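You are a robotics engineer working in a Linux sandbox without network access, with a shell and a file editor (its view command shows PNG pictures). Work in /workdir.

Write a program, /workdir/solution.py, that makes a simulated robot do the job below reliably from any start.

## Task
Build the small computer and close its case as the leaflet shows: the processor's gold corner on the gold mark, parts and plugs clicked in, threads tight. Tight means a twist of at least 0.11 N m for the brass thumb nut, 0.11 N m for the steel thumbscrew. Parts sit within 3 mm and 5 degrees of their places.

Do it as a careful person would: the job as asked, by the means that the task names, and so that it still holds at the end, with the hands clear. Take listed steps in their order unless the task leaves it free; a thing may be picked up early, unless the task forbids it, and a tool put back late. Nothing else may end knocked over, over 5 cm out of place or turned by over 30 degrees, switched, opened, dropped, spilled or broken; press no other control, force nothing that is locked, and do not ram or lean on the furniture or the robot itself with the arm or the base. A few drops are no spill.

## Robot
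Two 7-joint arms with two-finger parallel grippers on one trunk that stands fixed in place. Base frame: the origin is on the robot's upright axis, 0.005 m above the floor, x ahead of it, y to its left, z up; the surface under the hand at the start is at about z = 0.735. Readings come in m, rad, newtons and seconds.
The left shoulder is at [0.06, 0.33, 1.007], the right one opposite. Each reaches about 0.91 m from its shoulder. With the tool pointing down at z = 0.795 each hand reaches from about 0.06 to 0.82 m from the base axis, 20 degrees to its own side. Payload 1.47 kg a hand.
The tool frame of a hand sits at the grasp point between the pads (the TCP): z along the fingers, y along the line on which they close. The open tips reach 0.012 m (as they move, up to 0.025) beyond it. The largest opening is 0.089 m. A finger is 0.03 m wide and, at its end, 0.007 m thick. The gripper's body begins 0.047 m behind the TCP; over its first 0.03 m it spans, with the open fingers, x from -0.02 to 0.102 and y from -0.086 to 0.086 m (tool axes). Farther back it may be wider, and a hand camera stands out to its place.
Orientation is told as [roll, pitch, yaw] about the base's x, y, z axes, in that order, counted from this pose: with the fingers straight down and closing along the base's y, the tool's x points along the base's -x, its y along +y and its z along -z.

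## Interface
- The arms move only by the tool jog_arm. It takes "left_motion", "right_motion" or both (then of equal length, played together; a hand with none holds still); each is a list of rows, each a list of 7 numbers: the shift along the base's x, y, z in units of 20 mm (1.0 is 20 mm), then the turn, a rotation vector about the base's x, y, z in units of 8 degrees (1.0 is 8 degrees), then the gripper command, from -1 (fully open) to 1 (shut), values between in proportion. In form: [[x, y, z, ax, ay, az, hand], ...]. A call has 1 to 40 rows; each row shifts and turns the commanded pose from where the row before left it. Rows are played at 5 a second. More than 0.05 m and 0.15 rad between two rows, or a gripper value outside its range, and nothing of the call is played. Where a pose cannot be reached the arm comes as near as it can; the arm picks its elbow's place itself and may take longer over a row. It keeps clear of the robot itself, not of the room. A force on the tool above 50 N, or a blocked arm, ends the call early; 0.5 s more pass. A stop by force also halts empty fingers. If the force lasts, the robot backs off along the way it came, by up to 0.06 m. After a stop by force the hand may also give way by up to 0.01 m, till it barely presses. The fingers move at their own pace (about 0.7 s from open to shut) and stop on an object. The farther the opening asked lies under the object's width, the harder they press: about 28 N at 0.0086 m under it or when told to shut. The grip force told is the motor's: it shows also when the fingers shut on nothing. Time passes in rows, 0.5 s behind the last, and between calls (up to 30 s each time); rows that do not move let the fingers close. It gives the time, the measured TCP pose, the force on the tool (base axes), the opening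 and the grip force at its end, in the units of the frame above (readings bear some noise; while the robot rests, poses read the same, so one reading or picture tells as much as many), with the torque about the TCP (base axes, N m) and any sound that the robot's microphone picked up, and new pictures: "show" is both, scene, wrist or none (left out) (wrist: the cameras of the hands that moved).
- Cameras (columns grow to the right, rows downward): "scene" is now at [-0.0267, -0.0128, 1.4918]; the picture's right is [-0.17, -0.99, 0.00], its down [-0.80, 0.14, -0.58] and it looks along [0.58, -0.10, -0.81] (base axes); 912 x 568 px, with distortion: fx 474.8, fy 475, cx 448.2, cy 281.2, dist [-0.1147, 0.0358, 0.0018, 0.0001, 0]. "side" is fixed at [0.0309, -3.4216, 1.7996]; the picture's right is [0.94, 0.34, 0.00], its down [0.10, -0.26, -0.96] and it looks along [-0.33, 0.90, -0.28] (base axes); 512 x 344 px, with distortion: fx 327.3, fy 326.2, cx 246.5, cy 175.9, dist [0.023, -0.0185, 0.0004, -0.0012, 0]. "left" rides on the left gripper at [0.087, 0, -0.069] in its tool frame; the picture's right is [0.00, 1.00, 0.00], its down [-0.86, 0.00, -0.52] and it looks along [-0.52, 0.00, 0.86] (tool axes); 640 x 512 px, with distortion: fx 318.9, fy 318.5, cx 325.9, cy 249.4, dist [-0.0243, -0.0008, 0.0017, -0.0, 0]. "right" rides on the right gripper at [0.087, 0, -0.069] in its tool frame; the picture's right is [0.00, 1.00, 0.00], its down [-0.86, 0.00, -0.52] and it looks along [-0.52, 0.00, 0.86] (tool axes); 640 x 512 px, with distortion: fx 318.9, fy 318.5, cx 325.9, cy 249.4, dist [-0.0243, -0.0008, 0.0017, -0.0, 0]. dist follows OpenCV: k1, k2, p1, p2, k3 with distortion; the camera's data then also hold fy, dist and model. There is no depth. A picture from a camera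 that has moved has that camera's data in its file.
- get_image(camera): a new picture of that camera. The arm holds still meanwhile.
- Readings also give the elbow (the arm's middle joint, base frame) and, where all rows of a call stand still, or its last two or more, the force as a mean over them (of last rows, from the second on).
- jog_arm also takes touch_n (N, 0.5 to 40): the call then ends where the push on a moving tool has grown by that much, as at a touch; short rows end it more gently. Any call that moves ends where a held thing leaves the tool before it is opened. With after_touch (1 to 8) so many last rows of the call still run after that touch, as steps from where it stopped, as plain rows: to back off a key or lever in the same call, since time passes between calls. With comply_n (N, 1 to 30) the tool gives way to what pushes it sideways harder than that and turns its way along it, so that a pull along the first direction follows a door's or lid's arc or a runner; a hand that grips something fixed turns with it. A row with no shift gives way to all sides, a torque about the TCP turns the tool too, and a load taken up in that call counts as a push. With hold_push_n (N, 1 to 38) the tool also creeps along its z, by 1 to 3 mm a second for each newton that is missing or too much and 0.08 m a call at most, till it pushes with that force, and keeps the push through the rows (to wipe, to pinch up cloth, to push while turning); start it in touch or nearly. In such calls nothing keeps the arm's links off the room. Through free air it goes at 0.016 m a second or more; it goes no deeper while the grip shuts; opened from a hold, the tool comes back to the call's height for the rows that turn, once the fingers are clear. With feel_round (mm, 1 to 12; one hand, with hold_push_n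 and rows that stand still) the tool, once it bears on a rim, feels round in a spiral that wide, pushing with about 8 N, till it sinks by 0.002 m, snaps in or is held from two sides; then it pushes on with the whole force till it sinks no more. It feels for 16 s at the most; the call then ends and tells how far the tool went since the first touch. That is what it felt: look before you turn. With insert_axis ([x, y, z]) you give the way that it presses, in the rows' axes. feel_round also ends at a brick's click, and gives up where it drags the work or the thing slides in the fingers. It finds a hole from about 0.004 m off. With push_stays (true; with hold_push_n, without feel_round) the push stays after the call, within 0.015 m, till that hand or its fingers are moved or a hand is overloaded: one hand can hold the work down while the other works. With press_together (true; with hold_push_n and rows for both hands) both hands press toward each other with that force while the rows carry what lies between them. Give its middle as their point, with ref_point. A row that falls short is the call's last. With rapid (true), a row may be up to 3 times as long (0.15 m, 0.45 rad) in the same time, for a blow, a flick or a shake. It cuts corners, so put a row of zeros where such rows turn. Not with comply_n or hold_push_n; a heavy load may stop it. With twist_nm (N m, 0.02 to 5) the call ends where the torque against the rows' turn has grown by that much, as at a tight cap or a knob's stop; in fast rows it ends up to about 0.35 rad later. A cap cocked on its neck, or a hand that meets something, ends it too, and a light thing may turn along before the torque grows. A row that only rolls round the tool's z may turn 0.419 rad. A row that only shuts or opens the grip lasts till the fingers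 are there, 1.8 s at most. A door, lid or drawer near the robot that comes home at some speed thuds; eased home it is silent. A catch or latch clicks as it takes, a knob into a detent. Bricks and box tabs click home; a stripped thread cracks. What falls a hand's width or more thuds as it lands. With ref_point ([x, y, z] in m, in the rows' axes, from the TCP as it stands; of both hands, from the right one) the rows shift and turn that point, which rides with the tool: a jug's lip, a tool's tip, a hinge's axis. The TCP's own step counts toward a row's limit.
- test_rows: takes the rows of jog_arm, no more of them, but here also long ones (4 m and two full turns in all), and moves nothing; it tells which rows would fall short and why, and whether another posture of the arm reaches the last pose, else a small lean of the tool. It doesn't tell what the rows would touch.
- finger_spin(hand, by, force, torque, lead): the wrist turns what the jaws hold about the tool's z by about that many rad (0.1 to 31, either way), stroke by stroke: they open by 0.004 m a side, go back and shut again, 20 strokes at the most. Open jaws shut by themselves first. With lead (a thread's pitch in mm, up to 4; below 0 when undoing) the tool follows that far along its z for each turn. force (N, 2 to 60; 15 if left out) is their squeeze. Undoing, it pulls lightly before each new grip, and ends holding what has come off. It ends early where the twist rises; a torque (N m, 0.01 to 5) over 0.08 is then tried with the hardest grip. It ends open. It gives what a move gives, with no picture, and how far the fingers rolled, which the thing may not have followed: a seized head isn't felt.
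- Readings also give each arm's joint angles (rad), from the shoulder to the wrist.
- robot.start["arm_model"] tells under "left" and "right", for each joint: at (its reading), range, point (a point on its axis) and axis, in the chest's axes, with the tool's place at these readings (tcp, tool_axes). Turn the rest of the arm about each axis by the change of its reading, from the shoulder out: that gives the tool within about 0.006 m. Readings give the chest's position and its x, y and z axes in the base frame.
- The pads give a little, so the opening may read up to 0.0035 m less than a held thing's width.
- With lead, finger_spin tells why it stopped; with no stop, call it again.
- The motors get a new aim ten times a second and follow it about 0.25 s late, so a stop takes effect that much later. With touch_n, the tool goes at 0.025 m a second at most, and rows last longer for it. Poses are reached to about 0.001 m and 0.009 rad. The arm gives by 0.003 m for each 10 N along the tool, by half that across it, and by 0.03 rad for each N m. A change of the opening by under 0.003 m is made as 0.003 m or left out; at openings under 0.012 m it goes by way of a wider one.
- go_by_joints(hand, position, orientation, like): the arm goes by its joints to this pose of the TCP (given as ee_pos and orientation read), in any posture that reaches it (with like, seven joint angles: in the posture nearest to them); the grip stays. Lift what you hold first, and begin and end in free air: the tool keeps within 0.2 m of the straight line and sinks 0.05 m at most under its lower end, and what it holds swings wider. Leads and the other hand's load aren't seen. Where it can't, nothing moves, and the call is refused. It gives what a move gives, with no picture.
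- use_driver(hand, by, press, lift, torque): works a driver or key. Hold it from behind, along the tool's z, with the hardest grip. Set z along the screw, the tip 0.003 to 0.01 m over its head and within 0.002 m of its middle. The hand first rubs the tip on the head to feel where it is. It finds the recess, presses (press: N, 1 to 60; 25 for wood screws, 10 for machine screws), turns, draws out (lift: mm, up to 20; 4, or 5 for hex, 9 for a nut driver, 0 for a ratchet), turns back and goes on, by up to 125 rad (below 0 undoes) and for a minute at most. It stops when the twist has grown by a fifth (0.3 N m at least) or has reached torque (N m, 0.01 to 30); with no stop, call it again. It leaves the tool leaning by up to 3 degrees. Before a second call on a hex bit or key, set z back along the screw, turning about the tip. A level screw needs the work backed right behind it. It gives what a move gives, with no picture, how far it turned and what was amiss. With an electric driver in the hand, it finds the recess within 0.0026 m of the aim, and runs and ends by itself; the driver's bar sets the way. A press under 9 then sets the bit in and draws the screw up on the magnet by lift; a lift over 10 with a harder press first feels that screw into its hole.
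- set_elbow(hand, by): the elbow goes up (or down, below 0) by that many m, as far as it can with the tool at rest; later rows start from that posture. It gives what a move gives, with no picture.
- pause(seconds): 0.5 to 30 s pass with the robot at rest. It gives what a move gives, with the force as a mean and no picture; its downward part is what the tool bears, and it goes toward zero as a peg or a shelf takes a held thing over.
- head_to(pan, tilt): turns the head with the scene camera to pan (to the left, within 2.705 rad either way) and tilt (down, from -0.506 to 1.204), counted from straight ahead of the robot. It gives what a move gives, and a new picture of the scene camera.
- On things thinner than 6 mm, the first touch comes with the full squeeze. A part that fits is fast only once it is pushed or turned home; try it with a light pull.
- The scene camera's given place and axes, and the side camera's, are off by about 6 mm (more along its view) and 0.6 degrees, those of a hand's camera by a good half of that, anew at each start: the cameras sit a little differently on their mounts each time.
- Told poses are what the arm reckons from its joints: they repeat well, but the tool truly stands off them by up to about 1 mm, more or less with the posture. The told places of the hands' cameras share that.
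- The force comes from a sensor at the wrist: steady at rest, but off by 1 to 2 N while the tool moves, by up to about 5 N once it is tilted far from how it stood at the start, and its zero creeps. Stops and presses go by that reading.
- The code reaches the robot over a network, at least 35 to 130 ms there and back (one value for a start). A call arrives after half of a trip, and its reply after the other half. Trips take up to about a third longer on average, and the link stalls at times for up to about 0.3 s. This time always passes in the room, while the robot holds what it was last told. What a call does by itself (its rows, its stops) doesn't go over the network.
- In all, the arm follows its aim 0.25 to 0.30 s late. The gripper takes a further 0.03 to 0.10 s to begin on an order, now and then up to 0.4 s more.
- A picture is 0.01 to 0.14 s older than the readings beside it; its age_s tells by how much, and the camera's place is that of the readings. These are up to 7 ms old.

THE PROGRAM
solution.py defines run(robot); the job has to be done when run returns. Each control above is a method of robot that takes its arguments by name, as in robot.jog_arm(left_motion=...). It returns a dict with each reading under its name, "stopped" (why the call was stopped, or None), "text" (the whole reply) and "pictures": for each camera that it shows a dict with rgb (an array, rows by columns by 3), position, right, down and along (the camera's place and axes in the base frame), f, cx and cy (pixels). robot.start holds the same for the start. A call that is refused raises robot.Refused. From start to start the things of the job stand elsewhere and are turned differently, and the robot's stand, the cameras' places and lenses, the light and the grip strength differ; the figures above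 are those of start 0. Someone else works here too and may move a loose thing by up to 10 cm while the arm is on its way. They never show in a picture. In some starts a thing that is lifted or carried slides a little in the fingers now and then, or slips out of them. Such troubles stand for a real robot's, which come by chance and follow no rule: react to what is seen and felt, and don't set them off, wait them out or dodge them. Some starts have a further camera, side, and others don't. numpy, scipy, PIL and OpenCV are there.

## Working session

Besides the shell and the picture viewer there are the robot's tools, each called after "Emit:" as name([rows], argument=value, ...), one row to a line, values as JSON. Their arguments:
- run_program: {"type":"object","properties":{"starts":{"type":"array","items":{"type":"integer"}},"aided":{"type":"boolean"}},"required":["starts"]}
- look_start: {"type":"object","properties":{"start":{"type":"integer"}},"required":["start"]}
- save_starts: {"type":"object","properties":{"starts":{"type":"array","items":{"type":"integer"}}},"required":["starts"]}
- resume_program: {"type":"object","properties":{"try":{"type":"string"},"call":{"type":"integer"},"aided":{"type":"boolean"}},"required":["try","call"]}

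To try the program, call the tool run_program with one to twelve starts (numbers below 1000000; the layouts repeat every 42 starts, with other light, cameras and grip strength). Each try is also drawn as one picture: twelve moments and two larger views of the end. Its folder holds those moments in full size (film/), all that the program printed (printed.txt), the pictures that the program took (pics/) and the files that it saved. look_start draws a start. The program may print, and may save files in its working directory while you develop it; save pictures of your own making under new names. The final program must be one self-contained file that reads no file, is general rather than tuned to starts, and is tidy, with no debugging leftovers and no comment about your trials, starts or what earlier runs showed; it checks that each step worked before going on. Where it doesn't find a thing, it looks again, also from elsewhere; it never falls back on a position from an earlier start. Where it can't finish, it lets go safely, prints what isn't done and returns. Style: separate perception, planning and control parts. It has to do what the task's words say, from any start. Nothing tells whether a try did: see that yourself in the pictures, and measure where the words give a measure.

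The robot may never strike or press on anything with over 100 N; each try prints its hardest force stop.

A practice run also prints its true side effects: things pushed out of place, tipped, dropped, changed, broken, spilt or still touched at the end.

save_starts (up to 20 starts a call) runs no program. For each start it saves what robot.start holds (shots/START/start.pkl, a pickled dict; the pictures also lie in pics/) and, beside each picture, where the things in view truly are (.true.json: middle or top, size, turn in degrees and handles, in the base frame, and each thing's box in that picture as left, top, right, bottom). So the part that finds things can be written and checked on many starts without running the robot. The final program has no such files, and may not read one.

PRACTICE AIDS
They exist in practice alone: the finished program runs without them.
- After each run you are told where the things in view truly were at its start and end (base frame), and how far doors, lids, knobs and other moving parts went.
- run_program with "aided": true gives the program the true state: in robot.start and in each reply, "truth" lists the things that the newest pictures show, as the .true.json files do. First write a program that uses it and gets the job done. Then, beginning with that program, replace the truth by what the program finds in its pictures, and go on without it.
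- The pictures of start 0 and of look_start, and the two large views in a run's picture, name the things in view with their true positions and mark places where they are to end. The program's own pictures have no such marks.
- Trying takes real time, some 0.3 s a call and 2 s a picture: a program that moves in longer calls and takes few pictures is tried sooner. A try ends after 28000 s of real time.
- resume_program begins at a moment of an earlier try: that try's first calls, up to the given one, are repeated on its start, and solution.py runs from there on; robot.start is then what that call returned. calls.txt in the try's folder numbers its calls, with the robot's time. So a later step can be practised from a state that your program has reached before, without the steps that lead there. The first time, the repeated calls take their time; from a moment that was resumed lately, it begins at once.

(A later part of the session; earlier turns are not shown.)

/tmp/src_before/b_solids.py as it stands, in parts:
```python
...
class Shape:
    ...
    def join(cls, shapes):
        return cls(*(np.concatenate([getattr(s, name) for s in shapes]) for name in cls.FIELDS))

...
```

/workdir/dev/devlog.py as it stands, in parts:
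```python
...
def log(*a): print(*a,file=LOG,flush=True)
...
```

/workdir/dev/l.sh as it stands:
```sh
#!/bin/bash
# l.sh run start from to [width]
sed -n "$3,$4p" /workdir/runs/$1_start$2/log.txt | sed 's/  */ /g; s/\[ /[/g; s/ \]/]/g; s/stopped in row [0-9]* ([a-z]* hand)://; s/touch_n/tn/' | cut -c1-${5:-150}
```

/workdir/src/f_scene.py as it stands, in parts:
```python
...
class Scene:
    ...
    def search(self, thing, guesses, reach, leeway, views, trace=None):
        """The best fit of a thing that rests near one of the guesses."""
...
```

```bash
cd /workdir && cat > dev/slips.py <<'E'
import glob,re,sys
rows=[]
for run in ('018','022','025','027','031','033')+tuple(sys.argv[1:]):
    for d in sorted(glob.glob(f'runs/{run}_start*')):
        try: L=open(d+'/log.txt').read().split('\n')
        except: continue
        part=None; pick=''; tp=0
        for i,l in enumerate(L):
            if l.startswith('PART'): part=l[5:].split(' cpu')[0]
            m=re.search(r't=([\d.]+)',l)
            if m: t=float(m.group(1))
            if l.startswith('  pick'): pick=' '.join(l.split()[1:3])+' w'+l.split()[6]
            if l.startswith('  hand over'): pick+=' HO'+l.split()[2]
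            if l.startswith('  seat cost'): pick+=' seat'
            if "'touch_n': 14" in l: tp=t
            if 'slipped out' in l and 'Failed' in l:
                j=max(k for k in range(i) if L[k].lstrip().startswith('#'))
                m=re.search(r't=([\d.]+) (\w) (\w+).* p \[([^\]]*)\]',L[j])
                print(d[5:].replace('_start',':'),i+1,part,'|',pick,'|',m.group(3),[round(float(x)) for x in m.group(4).split()],'dt %.0f'%(t-tp), 'thud'*('thud' in L[j]))
E
python3 dev/slips.py
```

```text
018:27 140 processor | right 1 w38.0 seat | jog [479, 7, 790] dt 21 
018:29 134 processor | left 1 w38.0 seat | jog [594, 144, 870] dt 11 
018:31 197 rear thumb nut | left 10 w8.0 HO0 | jog [594, -245, 916] dt 3 thud
025:70 604 heat sink | left 2 w32.0 seat | go_ [380, 292, 885] dt 3 thud
025:70 784 right memory module | left 1 w6.8 seat | go_ [578, 325, 1044] dt 3 thud
025:84 128 processor | right 1 w38.0 | go_ [586, -448, 980] dt 10 thud
025:85 771 right memory module | left 1 w6.8 | jog [671, 253, 818] dt 0 
025:85 1594 right thumbscrew | left 17 w3.5 HO1 | go_ [469, 37, 954] dt 8 
025:85 1620 right thumbscrew | right 1 w18.0 seat | go_ [497, -22, 962] dt 3 
025:86 199 rear thumb nut | right 10 w18.0 HO4 | jog [461, -334, 835] dt 2 
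027:89 378 front thumb nut | right 4 w8.0 HO0 | go_ [426, -77, 836] dt 3 
027:91 422 cooler | left 1 w58.0 seat | go_ [403, 238, 864] dt 2 
027:91 871 clock cell | right 0 w3.2 seat | jog [445, 45, 831] dt 6 
027:91 1145 sound card | left 1 w1.6 seat | jog [576, 92, 862] dt 9 
027:92 172 processor | right 2 w38.0 seat | go_ [554, -61, 899] dt 11 thud
027:92 252 processor | right 14 w40.0 HO1 HO0 | go_ [670, 212, 968] dt 39 thud
027:92 436 processor | right 3 w38.0 seat | go_ [609, -192, 1081] dt 9 thud
027:96 115 processor | right 1 w38.0 | jog [395, 131, 807] dt 0 
027:96 798 right memory module | left 1 w6.8 seat | go_ [674, 450, 842] dt 2 
027:96 1045 case fan | left 8 w60.0 HO1 | go_ [578, 213, 857] dt 6 
031:100 1001 case fan | left 1 w60.0 | jog [450, 215, 841] dt 0 
031:103 756 right memory module | left 1 w6.8 seat | go_ [565, 334, 948] dt 3 thud
031:106 550 clock cell | left 1 w3.2 | jog [382, -40, 810] dt 0 
031:108 674 heat sink | right 1 w32.0 seat | go_ [322, 237, 822] dt 2 
031:108 1892 right thumbscrew | left 14 w3.5 HO0 seat | go_ [578, 46, 983] dt 40 
031:110 193 cooler | right 2 w58.0 seat seat | go_ [456, 114, 896] dt 8 
031:110 1498 network card | left 1 w1.6 seat | go_ [627, 213, 917] dt 2 
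031:111 580 clock cell | right 0 w3.2 | jog [304, 31, 808] dt 0 
031:111 1570 left thumbscrew | left 16 w3.5 | jog [281, -354, 797] dt 0 
033:113 590 clock cell | left 1 w3.2 seat | go_ [373, 160, 883] dt 3 thud
033:113 688 clock cell | right 6 w20.0 HO4 | go_ [358, 208, 867] dt 3 thud
033:126 1729 right thumbscrew | left 16 w3.5 | jog [428, 177, 794] dt 0 
033:126 1796 right thumbscrew | right 20 w9.5 HO16 HO0 seat | go_ [538, -18, 962] dt 53 
033:128 699 left memory module | left 5 w6.8 | jog [666, 292, 822] dt 0 
033:128 1394 middle disk | left 2 w7.0 | jog [497, 362, 881] dt 0 
033:131 406 front thumb nut | right 5 w8.0 HO0 seat | go_ [588, 114, 901] dt 28 
033:131 791 right memory module | left 1 w6.8 | jog [706, 441, 814] dt 0 
033:131 823 right memory module | left 1 w6.8 seat | go_ [706, 442, 834] dt 2 
033:131 1668 left thumbscrew | left 16 w3.5 HO7 seat seat HO16 | go_ [673, 54, 937] dt 14 
033:132 396 front thumb nut | left 7 w8.0 | jog [250, -336, 796] dt 0 
033:132 651 heat sink | left 3 w32.0 seat | go_ [451, 179, 865] dt 4 thud
033:132 1552 left thumbscrew | right 16 w3.5 HO1 | go_ [545, 122, 929] dt 9 thud
```

```bash
cd /workdir && dev/l.sh 033 113 568 700 170 | grep -v "swept\|spots"
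```

```text
 #440 t=888.5 L jog p [460.4 182.9 869.3] err [-0.6 -0.4 0.1] F [-0.1 -0.1 0.7] w 30.4 
 anchor 0.68 1399 [-1.42 0.06 0.26 -0.03 0.05 0.28]
 follow front thumb nut near 0.79 far 0.79 c 0.45 n 101 moved [-0.11 0.23 0.43 -0.19 0.13 -0.]
 RESULT front thumb nut [-0.17 -0.15 0.43 -0.15 -0.17 -0.]
PART clock cell cpu 94
 pick left 1 cost 0.64 width 3.2 open 21.1 [352.7 174.9 775.6 180. -0.1 -83.4]
 #442 t=890.6 L jog p [460.9 183.8 869.1] err [-0.7 -0.4 -0.1] F [0. -0.1 0.7] w 0.0 
 #443 t=894.6 L go_ p [313.5 -68.8 1088.] err [-0.2 0.3 0.2] F [-0.8 -0.4 -0.1] w 0.0 q [1.17 -0.17 0. 1.96 -0.39 1.22 1.28]
 #445 t=896.3 L go_ p [448.3 79.7 1087.5] err [-0.4 0.3 -0.3] F [-0.8 -0.7 -0.1] w 0.0 q [0.68 -0.31 0. 2.12 -0.29 1.03 0.79]
 #447 t=897.8 L go_ p [448.6 232.9 1087.4] err [-0.1 0.5 -0.4] F [-0.7 -0.4 0.1] w 0.0 q [0.35 -0.57 -0.04 2.35 -0.17 0.99 0.38]
 #449 t=899.4 L go_ p [313.6 381. 1087.6] err [-0.1 0.1 -0.2] F [-0.5 -0.8 0.5] w 0.0 q [-0.28 -1.12 -0.01 2.61 0.1 1.26 -0.3]
 #451 t=900.8 L jog p [313.4 381.3 1087.8] err [-0.3 0.4 0.] F [-0.7 -0.6 0.1] w 20.9 
 #452 t=902.9 L go_ p [352.5 174.3 830.1] err [-0.3 -0.6 -0.5] F [-0.2 0.1 0.2] w 20.9 q [-0.65 -0.52 1.19 2.67 0.7 0.81 -1.49]
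 follow tray near 0.69 far 0.69 c 0.59 n 181 moved [-1.42 0.55 0. 0. 0. -0.14]
 follow clock cell near 0.86 far 0.86 c 0.45 n 29 moved [0.02 -0. 0.01 0. -0. -0.33]
 #454 t=904.0 L jog p [351.4 175.4 810.4] err [-0.1 -0.1 -0.2] F [-0.2 -0.1 0.1] w 20.9 
 #455 t=906.7 L jog {'tn': 6} p [351.1 175.4 775.5] err [-0.4 -0. -0.1] F [-0.4 0.1 0.2] w 20.9 
 #456 t=907.9 L jog p [351.1 175.4 775.5] err [-0.4 -0. -0.1] F [-0.5 0.3 0.5] w 3.2 
 #457 t=909.9 L jog {'tn': 14} p [351.4 175.3 805.4] err [-0.1 -0.1 -0.2] F [-0.1 0. 0.] w 3.2 
 seat cost 0.06 open 21.1 [419.7 201. 786.9 -180. -0. 96.8]
 #458 t=910.8 L jog p [351.8 175.2 834.7] err [0.3 -0.2 -0.9] F [0.1 -0.4 0.] w 3.2 
 #459 t=913.0 L go_ p [373. 159.5 883.4] err [-12.3 -2.2 -7.9] F [0.1 0.2 0.3] w 0.0 stopped (left hand): the held thing left the tool {'heard': 'thud', 'UNLIKE': [-0.24,
FAILED <run_path>.Failed: it slipped out of the fingers
PART clock cell cpu 96
 #460 t=915.6 L go_ p [313.5 -69.5 1088.8] err [-0.3 -0.7 0.4] F [-0.9 -0.6 0.1] w 0.0 q [1.18 -0.17 -0. 1.95 -0.39 1.22 1.28]
 #462 t=917.9 L go_ p [448.3 78.7 1086.9] err [-0.2 -0.6 -0.4] F [-0.7 -0.4 0.2] w 0.0 q [0.69 -0.3 -0.01 2.12 -0.29 1.03 0.79]
 #464 t=920.0 L go_ p [449.5 233.1 1088.1] err [0.3 0.1 -0.1] F [-0.6 -0.4 0.] w 0.0 q [0.33 -0.56 -0.02 2.34 -0.15 0.99 0.36]
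 #466 t=921.8 L go_ p [313.5 381. 1087.1] err [-0.4 -0.1 -0.6] F [-0.6 -0.6 0.2] w 0.0 q [-0.27 -1.12 -0.02 2.61 0.1 1.26 -0.29]
 trace [([377, 156], 0.68)]
 #468 t=926.6 L go_ p [500.6 152. 1182.6] err [-0.1 -0.2 0.2] F [-0.8 -1.3 0.5] w 0.0 q [0.62 -0.62 -0.19 2.47 1.36 0.23 -0.97]
 #469 t=928.8 L go_ p [295.6 98.7 931.9] err [-1.3 -0.3 -0.1] F [-1.5 -0.5 -0.2] w 0.0 q [1.47 -0.13 -0.32 2.34 2.57 -0.83 -1.62]
 #471 t=930.2 L go_ p [296.6 217. 931.2] err [-0.3 0.3 -0.8] F [-0.5 -0.7 0.4] w 0.0 q [1.12 -0.47 -0.22 2.62 2.56 -0.81 -1.86]
 #473 t=931.5 L go_ p [385.2 157.8 931.8] err [0. -0.1 -0.2] F [-0.4 -0.6 -0.2] w 0.0 q [1.18 -0.09 -0.42 2.25 2.67 -0.73 -2.07]
search tray (0.66 s0.62 c0.75 p0.00 n936 [359. 110. 744.])
 at home clock cell s0.75 c0.29 p0.29 n62 [-0.62 0.23 -0.62 -0.04 -0.42 -0.15]
search clock cell (0.35 s0.58 c0.68 p0.78 n71 [375. 159. 738.])
search clock cell (1.17 s0.74 c0.69 p0.84 n111 [376. 158. 741.]) (1.15 s0.75 c0.67 p0.83 n100 [376. 159. 743.]) (1.14 s0.73 c0.68 p0.85 n95 [376. 159. 744.])
 settle clock cell 0.73 0.76 [-0. -0.3 0.04 -0.02 -0. -0.01] [-0.61 -0.29 -0.18 -0.03 -1.51 0.46]
 nudge right [375.9 158.6 767.2 180. 0. 89.9] [0.05 20. 0.]
 #475 t=939.3 L go_ p [584.5 109.2 1199.5] err [-0.1 -0. 0.6] F [-0.2 -0.7 0.7] w 0.0 q [0.52 -0.26 -0.17 2.12 1.34 0.43 -1.06]
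 #476 t=941.6 L go_ p [399.7 340.6 1129.5] err [-0.3 0.6 -0.5] F [0.1 0.5 0.] w 0.0 q [-0.12 -0.44 0.06 2. 0.03 1.58 -0.06]
 #477 t=943.9 R go_ p [375.3 159.3 837.4] err [-0.6 0.6 0.2] F [-0.4 0.5 0.6] w 0.0 q [0.86 0.52 0.16 1.73 -0.1 0.9 -0.5]
 #478 t=945.1 R jog p [375.7 158.4 787.1] err [-0.2 -0.2 -0.1] F [-0.3 0.3 0.4] w 0.0 
 #479 t=948.4 R jog {'tn': 2.5} p [376.2 158.7 766.3] err [0.3 0.1 5.1] F [-0.3 0.1 0.8] w 0.0  TOUCH 
 #480 t=949.6 R jog p [376.1 158.6 766.3] err [0.5 1.1 2.8] F [0.4 1.6 3.5] w 0.0 
 #481 t=951.6 R jog {'tn': 12} p [376.2 177.5 766.2] err [0.6 -0. 2.7] F [0.3 -1.5 5.3] w 0.0 
 #482 t=954.6 R jog {'tn': 7} p [375.8 177. 818.4] err [-0.1 -0.7 -0.1] F [-0.1 0.4 0.2] w 0.0 
FAILED <run_path>.Failed: the fingers have no room to take the clock cell
PART clock cell cpu 103
 #483 t=955.6 R jog p [375.5 177.8 838.3] err [-0.4 0.1 -0.2] F [-0.3 0.3 0.3] w 0.0 
 #484 t=957.5 R go_ p [399.8 -430.7 1130.6] err [-0.2 -0.7 0.6] F [-0.5 0.2 0.6] w 0.0 q [-0.08 -0.4 -0.15 1.96 -0.06 1.58 -0.23]
 #485 t=959.8 L go_ p [313.7 -69.6 1088.1] err [-0.1 -0.8 -0.3] F [-0.5 -0.5 -0.2] w 0.0 q [1.18 -0.17 -0. 1.96 -0.4 1.22 1.28]
 #487 t=961.5 L go_ p [448.9 79.5 1087.1] err [0.4 0.2 -0.2] F [-0.8 -0.6 -0.1] w 0.0 q [0.68 -0.3 -0. 2.12 -0.29 1.03 0.79]
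 #489 t=963.6 L go_ p [449.8 232.1 1088.2] err [0.6 -0.9 -0.] F [-0.6 -0.7 -0.1] w 0.0 q [0.33 -0.56 -0.02 2.34 -0.16 0.98 0.37]
 #491 t=965.2 L go_ p [314. 380.1 1087.4] err [0.1 -1. -0.3] F [-0.7 -0.6 0.4] w 0.0 q [-0.26 -1.12 -0.02 2.62 0.1 1.26 -0.28]
 trace [([377, 177], 0.65), ([374, -29], 0.64), ([350, 273], 0.62)]
 #493 t=970.5 L go_ p [493.4 159.1 1179.6] err [-0.1 -0.2 0.5] F [-0.7 -0.9 0.5] w 0.0 q [0.62 -0.66 -0.19 2.5 1.31 0.21 -0.94]
 #494 t=972.7 L go_ p [296.9 119.8 932.3] err [-0. -0.2 0.3] F [-0.6 -1. -0.5] w 0.0 q [1.43 -0.19 -0.31 2.39 2.56 -0.83 -1.64]
 #496 t=974.4 L go_ p [297.1 238.2 931.6] err [0.2 0.5 -0.4] F [-0.5 -1. 0.] w 0.0 q [0.81 -0.51 -0.07 2.63 2.7 -0.76 -2.11]
 #498 t=975.9 L go_ p [385.4 178.8 931.6] err [0.2 -0.1 -0.4] F [-1. -0.3 -0.2] w 0.0 q [1.07 -0.13 -0.36 2.29 2.67 -0.71 -2.12]
 #500 t=978.2 L go_ p [583.2 123.4 1201.2] err [0.4 0.2 0.9] F [-0.4 -0.8 0.2] w 0.0 q [0.47 -0.29 -0.14 2.14 1.34 0.44 -1.09]
 #501 t=980.7 L go_ p [399.7 340.6 1129.7] err [-0.3 0.6 -0.3] F [-0.3 -0.2 0.3] w 0.0 q [-0.1 -0.44 0.05 2. 0.02 1.59 -0.05]
 #502 t=983.6 R go_ p [294.1 -86.8 932.] err [0.2 0.2 0.] F [0. 0.4 0.] w 0.0 q [1.71 -0.74 -0.65 2.71 -0.93 1.09 1.63]
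 #504 t=985.2 R go_ p [293.5 31.1 931.2] err [-0.4 0.4 -0.8] F [-0.3 0. -0.1] w 0.0 q [1.18 -0.19 -0.03 2.42 -0.53 0.81 1.49]
 #506 t=986.5 R go_ p [382.8 -28.5 931.8] err [0.6 -0.4 -0.2] F [-0.5 0.4 -0.2] w 0.0 q [0.82 -0.21 0.03 2.46 -0.48 0.68 1.2]
 #508 t=989.2 R go_ p [399.8 -430.1 1129.9] err [-0.2 -0.1 -0.1] F [-0.1 0.4 0.3] w 0.0 q [-0.21 -0.4 -0.06 1.96 -0.02 1.57 -0.26]
 #509 t=991.6 L go_ p [515.3 100.8 1201.5] err [-0.6 0.1 0.3] F [-0.6 -1.2 0.9] w 0.0 q [0.31 -0.48 0.1 2.32 1.41 0.41 -1.06]
 #510 t=994.0 L go_ p [269.6 216.3 932.4] err [-0.3 0.3 0.4] F [-0.4 -0.9 0.] w 0.0 q [0.8 -0.53 0.09 2.65 2.77 -0.79 -2.03]
 #512 t=997.8 L go_ p [524. 320.8 1306.4] err [0.5 -0.1 0.1] F [-1.3 -1.8 0.4] w 0.0 q [-0.18 -0.44 0.23 2.61 0.13 -0.91 -0.47]
 #513 t=1001.6 L go_ p [288.5 374.2 931.7] err [-0.3 -0. -0.3] F [0.3 -0.4 0.2] w 0.0 q [-1.13 -0.34 0.33 2.58 -2.53 -1.03 1.09]
 #515 t=1004.3 L go_ p [358. 275.2 932.2] err [-0.2 0.3 0.2] F [-0.8 -0.8 0.1] w 0.0 q [-0.73 -0.54 0.66 2.52 -2.59 -0.72 2.71]
search clock cell (0.84 s0.61 c0.62 p0.72 n90 [375. 176. 738.])
search clock cell (0.94 s0.67 c0.63 p0.72 n112 [375. 177. 739.]) (0.92 s0.70 c0.56 p0.77 n122 [376. 177. 740.]) (0.79 s0.59 c0.56 p0.80 n157 [376. 177. 740.])
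 settle clock cell 0.60 0.73 [-0.01 0.05 0.03 0. 0. 0.] [-2.93 -0.05 -0.33 0. -1.45 1.02]
 nudge right [375.5 176.5 766.8 180. 0. -175.8] [1.47 -19.95 0.]
 #517 t=1010.7 L go_ p [571.6 372.2 1231.7] err [0.2 0. 0.2] F [-1.5 -1. -0.1] w 0.0 q [-0.37 -0.49 0.32 2.26 -1.31 0.43 1.35]
 #518 t=1013.0 L go_ p [399.4 339.3 1130.1] err [-0.6 -0.7 0.1] F [-0.7 -0.5 0.5] w 0.0 q [-0. -0.44 -0.02 2. -0.01 1.59 -0.02]
 #519 t=1016.0 R go_ p [375.2 176.2 836.1] err [-0.3 -0.3 -0.7] F [-0.1 0.3 0.2] w 0.0 q [0.9 0.56 0.14 1.66 -0.09 0.93 -2.15]
 #520 t=1017.4 R jog p [375.2 176.2 786.8] err [-0.3 -0.3 -0.] F [-0.4 0.5 0.2] w 0.0 
 #521 t=1020.5 R jog {'tn': 2.5} p [375.7 176.6 766.2] err [0.2 0.1 5.4] F [-0.3 0.3 0.5] w 0.0  TOUCH 
 #522 t=1021.8 R jog p [375.6 176.6 766.1] err [0.4 1.3 2.8] F [-0.5 1. 4.4] w 0.0 
 #523 t=1023.8 R jog {'tn': 12} p [376.1 157.7 766.3] err [-0.5 2.3 3.] F [-1. 1.9 3.6] w 0.0 
 #524 t=1026.8 R jog {'tn': 7} p [376.1 155.6 818.8] err [-0.7 0.1 0.5] F [-0.5 0.4 0.2] w 0.0 
FAILED <run_path>.Failed: the fingers have no room to take the clock cell
PART clock cell cpu 110
 #525 t=1027.6 R jog p [376.4 155.1 838.] err [-0.4 -0.4 -0.3] F [-0.4 0.5 0.2] w 0.0 
 #526 t=1030.5 R go_ p [399.5 -429.8 1130.4] err [-0.5 0.2 0.4] F [-0.2 0.7 0.2] w 0.0 q [-0.34 -0.4 0.04 1.96 0.01 1.57 -0.3]
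 #527 t=1033.6 L go_ p [314.3 -68.3 1088.5] err [0.5 0.5 0.1] F [-0.6 -0.4 0.3] w 0.0 q [1.17 -0.17 0. 1.96 -0.39 1.22 1.28]
 #529 t=1035.8 L go_ p [448.6 78.1 1087.4] err [0.1 -1.2 0.1] F [-0.3 -0.3 0.1] w 0.0 q [0.69 -0.3 -0.01 2.12 -0.29 1.03 0.8]
 #531 t=1037.3 L go_ p [449. 232.8 1088.1] err [-0.2 -0.2 -0.1] F [-0.4 -0.6 0.] w 0.0 q [0.33 -0.57 -0.02 2.35 -0.15 0.98 0.37]
 #533 t=1039.7 L go_ p [314.3 380.8 1087.8] err [0.4 -0.3 0.1] F [-0.5 -0.2 0.4] w 0.0 q [-0.26 -1.11 -0.02 2.61 0.09 1.26 -0.28]
 trace [([377, 156], 0.69)]
 #535 t=1044.1 L go_ p [501.5 152.2 1181.4] err [0.3 0.2 -0.7] F [-0.7 -1.2 0.5] w 0.0 q [0.64 -0.62 -0.2 2.47 1.34 0.22 -0.96]
 #536 t=1046.3 L go_ p [296.3 98.2 932.3] err [-0.6 -0.8 0.3] F [-0.3 -0.6 0.5] w 0.0 q [1.47 -0.12 -0.32 2.33 2.58 -0.83 -1.63]
 #538 t=1047.9 L go_ p [297. 217. 932.3] err [0.1 0.3 0.3] F [-0.7 -0.5 0.] w 0.0 q [1.12 -0.47 -0.22 2.62 2.56 -0.82 -1.86]
 #540 t=1049.2 L go_ p [385.8 158. 931.9] err [0.6 0.1 -0.1] F [-0.9 -0.6 0.2] w 0.0 q [1.18 -0.09 -0.42 2.25 2.67 -0.73 -2.08]
search clock cell (1.05 s0.69 c0.67 p0.83 n107 [376. 157. 742.])
search clock cell (1.15 s0.75 c0.67 p0.83 n111 [376. 157. 742.]) (1.11 s0.73 c0.66 p0.82 n100 [376. 157. 742.]) (1.08 s0.70 c0.67 p0.85 n110 [376. 157. 742.])
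 settle clock cell 0.68 0.68 [-0. -0.03 -0.04 -0. -0. 0.] [-0.02 -0.06 -0.03 0. -0.8 0.03]
 pick right 6 cost 18.77 width 20.0 open 23.0 [375. 159.5 768.5 -176.5 -24.2 146.2]
 #542 t=1053.5 R jog p [399.8 -430.3 1129.9] err [-0.2 -0.3 -0.1] F [0. 0.5 0.3] w 22.9 
 #543 t=1056.0 L go_ p [584.6 109.3 1199.1] err [0.3 -0. 0.2] F [0. -1. 0.8] w 0.0 q [0.52 -0.26 -0.17 2.12 1.35 0.43 -1.07]
 #544 t=1058.5 L go_ p [399.5 339.8 1129.7] err [-0.5 -0.2 -0.3] F [0.1 0.3 0.4] w 0.0 q [-0.1 -0.45 0.05 2. 0.02 1.58 -0.05]
 #545 t=1061.9 R go_ p [396.2 149.1 848.7] err [0.7 -0.7 0.1] F [-0.5 0.3 0.4] w 22.9 q [0.73 0.61 0.11 1.57 0.38 1.13 -1.94]
 #546 t=1063.7 R jog p [395.6 149.9 818.7] err [0.1 0.1 0.1] F [-0.1 0.3 0.3] w 22.9 
 follow clock cell near 0.54 far 0.52 c 0.71 n 55 moved [0.2 0.31 -0.02 0.01 -0.03 0.02]
 #548 t=1064.7 R jog p [388.4 153.4 801.1] err [0.2 -0.2 0.7] F [-0.1 0.4 0.5] w 22.9 
 #549 t=1067.3 R jog {'tn': 6} p [374.8 160.2 768.9] err [-0.4 0.4 0.4] F [-0.3 0.5 0.7] w 22.9 
 #550 t=1068.3 R jog p [374.9 160.2 769.1] err [-0.3 0.4 0.6] F [-0.3 0.7 0.8] w 19.3 
 #551 t=1070.3 R jog {'tn': 14} p [374.9 160.2 799.4] err [-0.3 0.4 0.9] F [-0.2 0.4 0.3] w 19.3 
 hand over 4 cost 10.54 + 1.34 [440.8 301.7 937.5 -180. 77.8 -90.] [428.9 350.7 948.4 -102.4 8.7 178.1]
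 #553 t=1071.9 R jog p [374.8 159.2 849.] err [-0.4 -0.6 0.5] F [-0.1 0.2 0.3] w 19.3 
 #554 t=1073.5 R go_ p [358.2 207.9 867.1] err [0.2 -13.8 -7.3] F [-0.3 0.3 0.5] w 0.0 stopped (right hand): the held thing left the tool {'heard': 'thud', 'UNLIKE': [0.0
FAILED <run_path>.Failed: it slipped out of the fingers
PART clock cell cpu 116
 #555 t=1075.5 R go_ p [399.8 -430.1 1130.5] err [-0.2 -0.1 0.5] F [-0.3 0.7 0.6] w 0.0 {'heard': 'thud, thud'} q [-0.21 -0.4 -0.06 1.96 -0.02 1.57 -0.27]
 #556 t=1078.0 L go_ p [313.6 -69.3 1088.7] err [-0.2 -0.5 0.3] F [-0.5 -0.5 0.2] w 0.0 q [1.18 -0.17 -0. 1.96 -0.39 1.22 1.29]
 #558 t=1080.2 L go_ p [448.3 77.9 1087.2] err [-0.2 -1.4 -0.1] F [-0.6 -0.3 0.2] w 0.0 q [0.69 -0.3 -0.01 2.12 -0.29 1.03 0.79]
 #560 t=1081.8 L go_ p [448.8 232.7 1088.4] err [-0.4 -0.3 0.2] F [-0.6 -0.4 -0.1] w 0.0 q [0.33 -0.57 -0.02 2.34 -0.15 0.99 0.36]
 #562 t=1084.2 L go_ p [314. 381.3 1088.] err [0.1 0.2 0.3] F [-0.7 -0.6 0.] w 0.0 q [-0.26 -1.12 -0.02 2.61 0.09 1.26 -0.28]
 trace [([362, 174], 0.19), ([344, -428], 0.11), ([365, -437], 0.11)]
 #564 t=1088.6 L go_ p [486.9 147.9 1176.7] err [-0.1 0.3 0.] F [-0.2 -0.8 0.5] w 0.0 q [0.67 -0.67 -0.21 2.51 1.3 0.2 -0.91]
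 #565 t=1090.8 L go_ p [281.3 117.4 931.6] err [-0.6 0.4 -0.4] F [-0.7 -0.4 0.5] w 0.0 q [1.58 -0.21 -0.37 2.42 2.52 -0.86 -1.54]
 #567 t=1092.7 L go_ p [282.1 235.7 932.3] err [0.2 1. 0.3] F [0. -0.6 0.] w 0.0 q [0.72 -0.54 0.04 2.65 2.77 -0.77 -2.15]
 #569 t=1094.2 L go_ p [370.6 175.6 931.9] err [0.4 -0.3 -0.1] F [-0.5 -0.3 0.2] w 0.0 q [1.13 -0.17 -0.37 2.33 2.63 -0.73 -2.04]
 #571 t=1096.5 L go_ p [572.6 111.9 1197.9] err [0.2 -0.3 0.4] F [-0.1 -1. 0.6] w 0.0 q [0.51 -0.3 -0.15 2.17 1.33 0.42 -1.04]
```

```bash
cd /workdir && dev/l.sh 033 132 1960 2045 330 | grep -v "swept\|spots\|^$\|exception" | cut -c1-330 | head -70
```

```text
 anchor 0.64 781 [-0.76 0.04 0.94 0.12 0.14 0.09]
 follow left thumbscrew near 0.52 far 0.61 c 0.68 n 112 moved [0.25 -0.77 0.87 -2.11 -4.28 -0.]
 RESULT left thumbscrew [1.28 -0.94 0.91 -1.23 -4.61 -0.]
PART right thumbscrew cpu 334
 #1573 t=2880.7 R go_ p [398.9 -430.4 1130.1] err [-1.1 -0.4 0.1] F [0.5 -0.3 -0.6] w 29.6 q [-0.33 -0.4 0.04 1.97 0.02 1.57 -0.3]
 #1574 t=2882.0 L go_ p [369.9 386. 1140.6] err [0.2 -0.2 -0.4] F [-0.3 0.5 1.1] w 0.0 q [-0.24 -0.86 -0. 2.36 0.1 1.24 -0.26]
 #1576 t=2884.9 L go_ p [673.1 326.5 1141.5] err [-0.6 0.8 0.5] F [-0.7 0.6 0.8] w 0.0 q [-0.1 0.16 0.12 1.49 -0.03 1.09 0.02]
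 #1578 t=2886.8 L go_ p [663.5 21.5 1141.3] err [-0.7 -0.2 0.3] F [-0.8 0.6 0.7] w 0.0 q [0.54 0.5 -0.01 0.99 -0.21 1.31 0.56]
 #1580 t=2889.9 L go_ p [311.3 91.9 1141.3] err [0.2 -0.1 0.3] F [-0.5 0.7 0.8] w 0.0 q [0.94 -0.64 0.02 2.2 -0.32 1.35 0.99]
 #1582 t=2892.1 L go_ p [399.9 340. 1129.9] err [-0.1 0. -0.1] F [-0.3 0.1 0.5] w 0.0 q [-0.01 -0.44 -0.02 2. -0.01 1.58 -0.02]
 #1583 t=2893.1 R jog p [400. -430.1 1130.2] err [-0. -0.1 0.2] F [1.1 -0.4 -0.8] w 0.0 
REFUSED right go_by_joints [-0.33 -0.39 0.04 1.96 0.02 1.58 -0.3] {'hand': array('right', dtype='<U5'), 'position': array([0.21, -0.42, 1.3]), 'orientation': array([0. , 0.4 , -3.14]), 'like': array([-1.69, -0.88, 0.08, 1.72, 0.6 , 2.23, -1.25])} [-0.003, -0.442, -0.019, 1.998, -0.009, 1.583, -0.021] [-0.333, -0.391, 0.035, 1.95
 #1584 t=2895.2 R go_ p [267.6 -478.5 1233.4] err [0. 0.1 0.2] F [1.2 -0.6 -0.7] w 0.0 q [-1. -0.63 0.05 1.84 0.3 1.9 -0.77]
 #1585 t=2896.7 R go_ p [209.6 -417.8 1301.7] err [-0.1 0.2 0.8] F [1. -0.3 -1.] w 0.0 q [-1.58 -0.88 0.07 1.73 0.56 2.18 -1.19]
 #1586 t=2898.3 R go_ p [209.6 -418.2 1140.6] err [-0.1 -0.2 -0.4] F [1.2 0. -0.6] w 0.0 q [-1.59 -1.26 0.11 2.39 0.55 1.95 -1.34]
 #1588 t=2900.1 R go_ p [304.7 -506. 1168.7] err [0.1 -0. 0.3] F [1. -0.4 -0.6] w 0.0 q [-1.59 -0.86 0.36 2.15 0.63 1.7 -1.17]
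 #1589 t=2902.9 R go_ p [513.4 -479.1 1141.3] err [-0.3 -0.6 0.3] F [1.3 -0.4 -0.6] w 0.0 q [-0.52 -0.29 0.12 1.97 0.21 1.09 -0.47]
 #1591 t=2904.9 R go_ p [613. -232.9 1141.] err [-0.4 0.3 0.] F [1.4 -0.1 -0.9] w 0.0 q [-0.13 -0.02 0.33 1.7 -0.09 1.06 0.23]
 #1593 t=2907.0 R go_ p [259.6 -163.4 1140.8] err [-0.7 -0.4 -0.2] F [1.4 -0.2 -0.6] w 0.0 q [0.95 -0.94 0.03 2.36 -0.31 1.49 0.96]
search right thumbscrew (0.23 s0.36 c0.35 p0.00 n88 [200. -308. 748.]) (0.21 s0.33 c0.54 p0.00 n61 [151. -556. 748.]) (0.16 s0.62 c0.19 p0.00 n42 [381. 118. 748.])
search right thumbscrew (0.27 s0.37 c0.44 p0.00 n99 [199. -319. 746.]) (0.19 s0.41 c0.52 p0.00 n45 [152. -564. 746.]) (0.18 s0.35 c0.51 p0.00 n52 [169. -471. 746.])
search right thumbscrew (0.22 s0.44 c0.23 p0.00 n74 [384. 124. 750.]) (0.18 s0.23 c0.51 p0.00 n91 [200. -323. 750.]) (0.10 s0.16 c0.29 p0.00 n129 [543. 436. 750.])
search right thumbscrew (0.11 s0.24 c0.43 p0.00 n134 [201. -329. 752.]) (0.10 s0.32 c0.46 p0.00 n53 [202. -316. 746.]) (0.09 s0.21 c0.35 p0.00 n94 [205. -307. 746.])
search right thumbscrew (0.13 s0.27 c0.54 p0.00 n72 [203. -318. 747.]) (0.12 s0.26 c0.44 p0.00 n172 [204. -311. 748.]) (0.10 s0.33 c0.47 p0.00 n52 [202. -317. 746.])
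search right thumbscrew (0.21 s0.42 c0.19 p0.00 n114 [386. 117. 743.]) (0.20 s0.41 c0.20 p0.00 n89 [384. 117. 748.]) (0.19 s0.34 c0.35 p0.00 n68 [384. 125. 747.])
 settle right thumbscrew 0.44 0.41 [-0.2 -0.4 -0.34 -0.41 0. 0.25] [0.79 0.09 -1.03 -0.9 -0.02 -0.26]
search right thumbscrew (0.23 s0.36 c0.35 p0.00 n88 [200. -308. 748.]) (0.21 s0.33 c0.54 p0.00 n61 [151. -556. 748.]) (0.16 s0.62 c0.19 p0.00 n42 [381. 118. 748.])
search right thumbscrew (0.27 s0.37 c0.44 p0.00 n99 [199. -319. 746.]) (0.19 s0.41 c0.52 p0.00 n45 [152. -564. 746.]) (0.18 s0.35 c0.51 p0.00 n52 [169. -471. 746.])
search right thumbscrew (0.22 s0.44 c0.23 p0.00 n74 [384. 124. 750.]) (0.18 s0.23 c0.51 p0.00 n91 [200. -323. 750.]) (0.10 s0.16 c0.29 p0.00 n129 [543. 436. 750.])
search right thumbscrew (0.11 s0.24 c0.43 p0.00 n134 [201. -329. 752.]) (0.10 s0.32 c0.46 p0.00 n53 [202. -316. 746.]) (0.09 s0.21 c0.35 p0.00 n94 [205. -307. 746.])
search right thumbscrew (0.13 s0.27 c0.54 p0.00 n72 [203. -318. 747.]) (0.12 s0.26 c0.44 p0.00 n172 [204. -311. 748.]) (0.10 s0.33 c0.47 p0.00 n52 [202. -317. 746.])
search right thumbscrew (0.21 s0.42 c0.19 p0.00 n114 [386. 117. 743.]) (0.20 s0.41 c0.20 p0.00 n89 [384. 117. 748.]) (0.19 s0.34 c0.35 p0.00 n68 [384. 125. 747.])
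 settle right thumbscrew 0.44 0.41 [-0.2 -0.4 -0.34 -0.41 0. 0.25] [0.79 0.09 -1.03 -0.9 -0.02 -0.26]
 pick left 16 cost 9.72 width 3.5 open 21.4 [172.3 -328.2 744.4 -120. 31. -122.9]
 #1595 t=2932.7 R go_ p [399.5 -429.7 1129.9] err [-0.5 0.3 -0.1] F [1.3 -0.4 -0.6] w 0.0 q [-0.21 -0.39 -0.06 1.96 -0.02 1.58 -0.26]
 #1596 t=2934.7 L go_ p [388.8 -215.4 1090.5] err [-0.9 -1. -0.5] F [-0.1 -0.5 0.9] w 0.0 q [0.92 0.25 0.15 1.52 -0.13 0.99 0.24]
 #1598 t=2936.8 L go_ p [370.6 -101.6 1090.7] err [-0.2 0.4 -0.3] F [-0.7 0.5 1.] w 0.0 {'UNLIKE': [0.12, -0.0, -0.12, 0.0, 0.01, -0.0, -0.01]} q [0.38 0.02 0.71 1.76 -0.39 1.2 1.2]
 #1600 t=2938.7 L go_ p [235.8 47. 1090.9] err [-0. 0.4 -0.1] F [-0.3 0.6 1.3] w 0.0 q [1.1 -0.64 0.12 2.33 -0.32 1.31 1.27]
 #1602 t=2940.1 L jog p [236.1 46.7 1090.9] err [0.3 0.1 -0.1] F [-0.6 0.5 1.2] w 20.8 
REFUSED left go_by_joints [1.1 -0.64 0.12 2.33 -0.31 1.31 1.27] {'hand': array('left', dtype='<U4'), 'position': array([0.31, -0.19, 0.95]), 'orientation': array([-1.52, -0.61, 1.73]), 'like': array([0.96, 0.83, 0.81, 1.73, -1.8 , 2.08, 0.2])} [1.101, -0.639, 0.124, 2.328, -0.314, 1.312, 1.269] [-0.206, -0.394, -0.059, 1.96, -0.
 #1603 t=2942.3 L go_ p [311.3 -35. 1043.4] err [-0.2 0.3 -0.] F [-0.7 1.2 0.7] w 20.8 q [1.1 0.1 0.4 2.03 -1.05 1.7 0.73]
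REFUSED left go_by_joints [1.1 0.1 0.4 2.03 -1.05 1.7 0.73] {'hand': array('left', dtype='<U4'), 'position': array([0.31, -0.19, 0.95]), 'orientation': array([-1.52, -0.61, 1.73]), 'like': array([0.96, 0.83, 0.81, 1.73, -1.8 , 2.08, 0.2])} [1.096, 0.096, 0.398, 2.028, -1.051, 1.696, 0.733] [-0.206, -0.394, -0.059, 1.96, -0.023, 
REFUSED left go_by_joints [1.1 0.1 0.4 2.03 -1.05 1.7 0.73] {'hand': array('left', dtype='<U4'), 'position': array([0.32, -0.12, 1.]), 'orientation': array([-1.42, -0.32, 1.85]), 'like': array([1.03, 0.46, 0.6 , 1.88, -1.42, 1.89, 0.47])} [1.096, 0.096, 0.398, 2.028, -1.051, 1.696, 0.733] [-0.206, -0.394, -0.059, 1.96, -0.023, 1
REFUSED left go_by_joints [1.1 0.1 0.4 2.03 -1.05 1.7 0.73] {'hand': array('left', dtype='<U4'), 'position': array([0.32, -0.08, 1.03]), 'orientation': array([-1.32, -0.14, 1.95]), 'like': array([1.06, 0.28, 0.5 , 1.95, -1.24, 1.79, 0.6])} [1.096, 0.096, 0.398, 2.028, -1.051, 1.696, 0.733] [-0.206, -0.394, -0.059, 1.96, -0.023, 
 #1604 t=2943.7 L go_ p [315.8 -55.3 1035.6] err [0.3 -0.6 -0.1] F [-0.3 1.8 0.9] w 20.8 q [1.12 0.18 0.41 1.99 -1.14 1.74 0.67]
REFUSED left go_by_joints [1.12 0.18 0.41 1.99 -1.14 1.74 0.67] {'hand': array('left', dtype='<U4'), 'position': array([0.32, -0.08, 1.03]), 'orientation': array([-1.32, -0.14, 1.95]), 'like': array([1.06, 0.28, 0.5 , 1.95, -1.24, 1.79, 0.6])} [1.117, 0.183, 0.407, 1.993, -1.14, 1.735, 0.667] [-0.206, -0.394, -0.058, 1.96, -0.02
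FAILED Refused: it found no way there; nothing moved
<run_path>.Refusal: the robot refused a move: it found no way there; nothing moved
Refused: it found no way there; nothing moved
<run_path>.Refusal: the robot refused a move: it found no way there; nothing moved
Refused: it found no way there; nothing moved
<run_path>.Refusal: the robot refused a move: it found no way there; nothing moved
Refused: it found no way there; nothing moved
```

```bash
cd /workdir && dev/l.sh 033 132 1160 1275 150 | grep -v "swept\|spots\|^$\|exception\|go_ " | head -90
```

```text
 #903 t=1649.1 R jog p [406.5 111. 1091.] err [0. -0.4 0.] F [1.3 -0.4 -0.9] w 41.9 
 #905 t=1655.2 R jog p [569.1 -198.9 865.6] err [-0.6 -0.1 -0.2] F [1.4 -0.7 -1.] w 41.9 
 follow power plug near 0.61 far 0.60 c 0.90 n 231 moved [0.19 0.12 -0.21 -0. 0.02 -0.34]
 #907 t=1656.4 R jog p [569.8 -198.5 845.5] err [-0. 0.4 -0.1] F [1. -0.3 -1.2] w 41.9 
 #908 t=1659.1 R jog {'tn': 6} p [570. -199. 810.1] err [0.2 -0.1 -0.5] F [1.4 -0.3 -1.] w 41.9 
 #909 t=1660.3 R jog p [569.9 -199. 810.3] err [0.1 -0.1 -0.3] F [1.6 -0.4 -0.7] w 30.1 
 #910 t=1661.6 R jog {'tn': 14} p [569.5 -198.9 819.8] err [-0.3 -0. -0.8] F [1.3 -0.3 -2.4] w 30.1 
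 follow power plug near 0.72 far 0.72 c 0.90 n 323 moved [0.15 0.24 -0.28 0.27 1.77 -0.59]
 hand over 0 cost 5.00 + 1.44 [538.9 -163. 825.9 144.7 1.1 167.2] [511.2 -124.1 823.2 -125. 0. 168.7]
 #912 t=1664.8 R jog {'tn': 8} p [539.8 -165.1 825.9] err [0.9 -2.1 -0.] F [2.3 -5. -4.1] w 31.2 
 #913 t=1666.6 L jog p [399.7 340. 1130.5] err [-0.3 0. 0.5] F [0. -0.6 0.5] w 28.5 
 #917 t=1673.8 L jog p [509. -38.3 881.2] err [-0.3 0.1 -0.1] F [1.3 -2.2 0.1] w 28.5 
 #918 t=1675.1 L jog p [497.1 -99. 839.] err [-0.1 0.1 0.2] F [1.1 -2.3 0.1] w 28.5 
 follow power plug near 0.19 far 0.30 c 0.79 n 546 moved [0.03 0.64 2.11 0.13 -7.92 -0.]
 swung 0.34 [1.84 0.26 1.11 0.54 -2.32 -0.88]
 follow power plug near 0.27 far 0.27 c 0.79 n 236 moved [-0.42 1.19 0.02 -0.59 0.57 0.58]
 #921 t=1677.9 L jog p [498.8 -93.8 830.6] err [-0.4 -0.1 0.2] F [1. -2.4 0.] w 28.5 
 #922 t=1680.5 L jog {'tn': 6} p [513.5 -122.2 817.2] err [0.1 0.5 0.3] F [1.5 -2.2 1.8] w 28.5 
 #923 t=1681.6 L jog p [513.8 -121.9 816.4] err [0.4 0.8 -0.5] F [1.7 -0.7 0.2] w 13.1 
 #924 t=1682.7 L jog p [513.3 -122.8 817.3] err [-0.1 -0.1 0.4] F [0.9 -2.5 0.5] w 28.8 
 #925 t=1683.7 L jog {'tn': 6} p [514.4 -123.6 817.] err [0.2 0.7 0.9] F [1.3 -1.2 2.2] w 28.8 
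 #926 t=1685.6 L jog p [514.3 -123.8 816.] err [0.1 0.5 -0.1] F [2.2 -2. -0.1] w 13.1 
 #927 t=1687.5 L jog p [514.3 -124. 817.2] err [0.1 0.3 1.1] F [0.9 -1.6 2.1] w 28.8 
 #928 t=1690.5 L jog {'tn': 7} p [523.8 -79.2 847.3] err [0.3 0.5 0.4] F [1.1 -2.4 0.] w 28.8 
FAILED <run_path>.Failed: the fingers missed it
PART power plug cpu 155
 #929 t=1691.8 R jog {'tn': 14} p [539. -164.8 835.5] err [0.1 -1.8 -0.4] F [2.8 -4. -5.1] w 30.7 
 follow power plug near 0.47 far 0.47 c 0.89 n 289 moved [1.39 -0.24 0.43 0.12 0.65 -0.47]
 hand over 0 cost 5.95 + 2.45 [541.6 -165. 827.5 144.4 -5.1 171.] [511.2 -124.1 823.2 -125. 0. 168.7]
 #931 t=1693.9 L jog {'tn': 7} p [503.8 -74.8 850.1] err [-0.1 1. 0.2] F [1.2 -2.2 0.1] w 28.8 
 #932 t=1698.4 L jog {'tn': 4} p [504.1 -75.4 939.9] err [0.2 0.4 -0.] F [1.3 -2.1 0.] w 28.8 
 #936 t=1705.8 R jog {'tn': 8} p [542.5 -166.6 827.8] err [0.9 -1.6 0.3] F [2.9 -3.4 -3.8] w 30.7 
 #940 t=1713.0 L jog p [509.3 -37.9 881.8] err [-0.1 0.2 -0.3] F [1.2 -2.3 0.2] w 28.8 
 #941 t=1714.2 L jog p [497.1 -98.5 839.1] err [-0.2 -0. -0.2] F [1.1 -2.3 0.2] w 28.8 
 follow power plug near 0.39 far 0.34 c 0.78 n 440 moved [0.55 0.4 -0.14 0.01 -0.95 -0.06]
 follow power plug near 0.31 far 0.35 c 0.55 n 160 moved [-2.8 -1.62 1.04 -0.46 0.31 0.38]
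 #944 t=1715.6 L jog p [498.3 -96.4 835.5] err [-0.2 -0.1 -0.2] F [1.3 -2.2 0.4] w 28.8 
 #945 t=1718.3 L jog {'tn': 6} p [513. -123.7 819.3] err [-0.3 0.1 -0.6] F [0.9 -2.1 0.1] w 28.8 
 #946 t=1719.3 L jog p [512.6 -124.5 820.2] err [-0.7 -0.7 0.3] F [0. -3.6 2.1] w 13.1 
 #947 t=1720.4 L jog p [512.8 -124.1 819.2] err [-0.5 -0.3 -0.7] F [1. -2.2 0.2] w 28.8 
 #948 t=1721.5 L jog {'tn': 6} p [513.9 -125.3 818.] err [-0.3 0.1 -1.] F [1.1 -2.3 0.5] w 28.8 
 #949 t=1722.5 L jog p [513.5 -125.9 819.1] err [-0.7 -0.5 0.1] F [0.1 -3.5 2.] w 13.1 
 #950 t=1723.6 L jog p [513.9 -125.7 818.1] err [-0.3 -0.3 -0.9] F [1.2 -2.2 0.] w 28.8 
 #951 t=1726.7 L jog {'tn': 7} p [522.7 -81.3 850.] err [-0.5 -0.2 -0.3] F [1.1 -2.3 0.1] w 28.8 
FAILED <run_path>.Failed: the fingers missed it
PART power plug cpu 156
 #952 t=1727.9 R jog {'tn': 14} p [541.4 -165.6 836.2] err [-0.2 -0.6 -1.3] F [3. -3.5 -5.3] w 30.7 
 follow power plug near 0.50 far 0.50 c 0.89 n 297 moved [-0.28 -0.14 -0.19 0.16 0.2 0.02]
 hand over 5 cost 7.28 + 3.61 [541.9 -164.9 826.8 144.1 -5.7 171.3] [505.5 -120.9 824.7 123. -12.3 6.8]
 #954 t=1730.1 L jog {'tn': 7} p [503.4 -77.1 852.4] err [-0.2 0. -0.9] F [1.1 -2.3 -0.1] w 28.8 
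 #955 t=1734.5 L jog {'tn': 4} p [502.9 -77. 942.4] err [-0.7 0.1 -0.9] F [1.1 -2. 0.] w 28.8 
 #959 t=1742.2 R jog {'tn': 8} p [542.5 -165.4 826.8] err [0.6 -0.5 0.] F [2.2 -3.1 -3.3] w 30.7 
 #961 t=1746.3 L jog p [468.6 -35. 876.4] err [0.2 0.6 -0.5] F [0.6 -1.7 0.4] w 28.8 
 #962 t=1747.5 L jog p [484.3 -97.8 836.5] err [0.1 -0.4 -0.8] F [0.6 -1.7 0.7] w 28.8 
 follow power plug near 0.42 far 0.44 c 0.64 n 410 moved [-0.79 0.41 2.56 -0.02 -0.56 0.19]
 follow power plug near 0.42 far 0.45 c 0.46 n 103 moved [0.09 0.25 0.15 0.07 -0.01 -0.04]
 #965 t=1749.0 L jog p [484.5 -95. 834.5] err [-0.6 0.2 -0.5] F [0.8 -1.9 0.4] w 28.8 
 #966 t=1751.6 L jog {'tn': 6} p [507.4 -120.1 822.] err [0.2 -0.9 -0.2] F [0.8 -1.8 0.5] w 28.8 
 #967 t=1752.7 L jog p [507.5 -120. 822.1] err [0.3 -0.8 -0.1] F [0.6 -1.5 0.9] w 12.8 
 #968 t=1753.7 L jog p [507.6 -119.9 821.8] err [0.4 -0.7 -0.4] F [1.1 -1.8 0.6] w 28.5 
 #969 t=1754.8 L jog {'tn': 6} p [508.9 -121.2 821.1] err [0.5 -0.6 -0.4] F [0.8 -1.7 0.5] w 28.5 
 #970 t=1755.9 L jog p [509.1 -121.2 821.5] err [0.7 -0.6 0.] F [0.3 -1.4 1.] w 12.8 
 #971 t=1756.9 L jog p [509.1 -121.4 821.5] err [0.7 -0.8 0.] F [0.7 -1.7 0.5] w 28.5 
 #972 t=1760.0 L jog {'tn': 7} p [497.3 -75.3 850.2] err [0.4 -0.1 -0.1] F [0.8 -2.1 0.6] w 28.5 
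FAILED <run_path>.Failed: the fingers missed it
PART power plug cpu 157
 #973 t=1761.2 R jog {'tn': 14} p [541.7 -165.8 835.5] err [-0.2 -0.9 -1.3] F [2.6 -3.4 -5.1] w 30.4 
 follow power plug near 0.49 far 0.54 c 0.89 n 325 moved [1.31 -0.88 -3.74 0.29 -1.73 0.13]
 hand over 0 cost 7.95 + 5.46 [542.7 -164.6 826. 143.7 -7.4 172.9] [511.2 -124.1 823.2 -125. 0. 168.7]
 #975 t=1763.5 L jog {'tn': 7} p [478.2 -71.8 853.] err [0.9 -0.5 -0.3] F [1. -2. 0.8] w 28.5 
 #976 t=1767.9 L jog {'tn': 4} p [478.1 -71.8 942.9] err [0.8 -0.5 -0.4] F [0.7 -1.6 0.6] w 28.5 
 #978 t=1772.2 R jog {'tn': 8} p [543. -165.9 826.1] err [0.3 -1.3 0.1] F [2.5 -3.2 -3.5] w 30.4 
 #982 t=1779.4 L jog p [507.9 -37.8 881.7] err [-0.2 0.3 -0.6] F [1. -2. 0.5] w 28.5 
 #983 t=1781.5 L jog p [496.2 -98.3 840.3] err [-0. 0.2 0.8] F [1.2 -1.9 0.3] w 28.5 
 follow power plug near 0.42 far 0.38 c 0.74 n 465 moved [-0.39 0.14 0.38 0.25 -1.14 0.16]
 follow power plug near 0.35 far 0.37 c 0.52 n 160 moved [-1.87 -1.41 0.18 0.05 -0.27 -0.23]
 #986 t=1782.8 L jog p [497.6 -96.5 836.5] err [-0.2 -0.4 0.] F [0.9 -2. 0.3] w 28.5 
 #987 t=1785.5 L jog {'tn': 6} p [513.2 -123.2 820.8] err [0.4 0.2 0.4] F [1.1 -2.2 0.3] w 28.5 
 #988 t=1786.8 L jog p [513.2 -123.4 820.9] err [0.4 -0. 0.5] F [0.7 -1.8 0.7] w 12.5 
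 #989 t=1787.8 R jog p [542.9 -164.3 825.6] err [0.2 0.3 -0.4] F [1.4 -0.4 -0.8] w 41.3 
 #990 t=1789.3 R jog p [546. -230.6 914.1] err [0. 0. 0.2] F [1.1 -0.7 -0.8] w 41.3 
 seat cost 4.40 open 16.8 [520.5 -91.3 795.7 180. 0.1 168.7]
 #994 t=1796.4 L jog {'tn': 8} p [511.3 -124.2 821.9] err [-0.4 -0.2 -1.5] F [2.5 -4.9 -3.4] w 11.2 
 #995 t=1797.7 R jog p [400.3 -430.2 1129.9] err [0.3 -0.2 -0.1] F [1. -0.4 -1.] w 0.0 
 watch 
 anchor 0.48 1053 [-0.01 -0.03 0.16 0.07 -0.06 0.02] 0.62 1289 [-0.46 0.15 -0.16 0.06 -0.08 0.03]
 follow power plug near 0.59 far 0.59 c 0.58 n 400 moved [-0.68 -0.19 -0.14 0.16 1.45 0.27]
 #1000 t=1807.2 L jog {'tn': 8} p [519. -92.6 814.5] err [-0.4 -1.8 1.6] F [-0.9 -4.5 -0.2] w 11.2 
 watch 
 anchor 0.36 1138 [-0.4 0.35 0.86 0.21 -0.17 -0.12] 0.69 967 [-0.57 -0.4 -0.03 0.01 0.04 -0.03]
```

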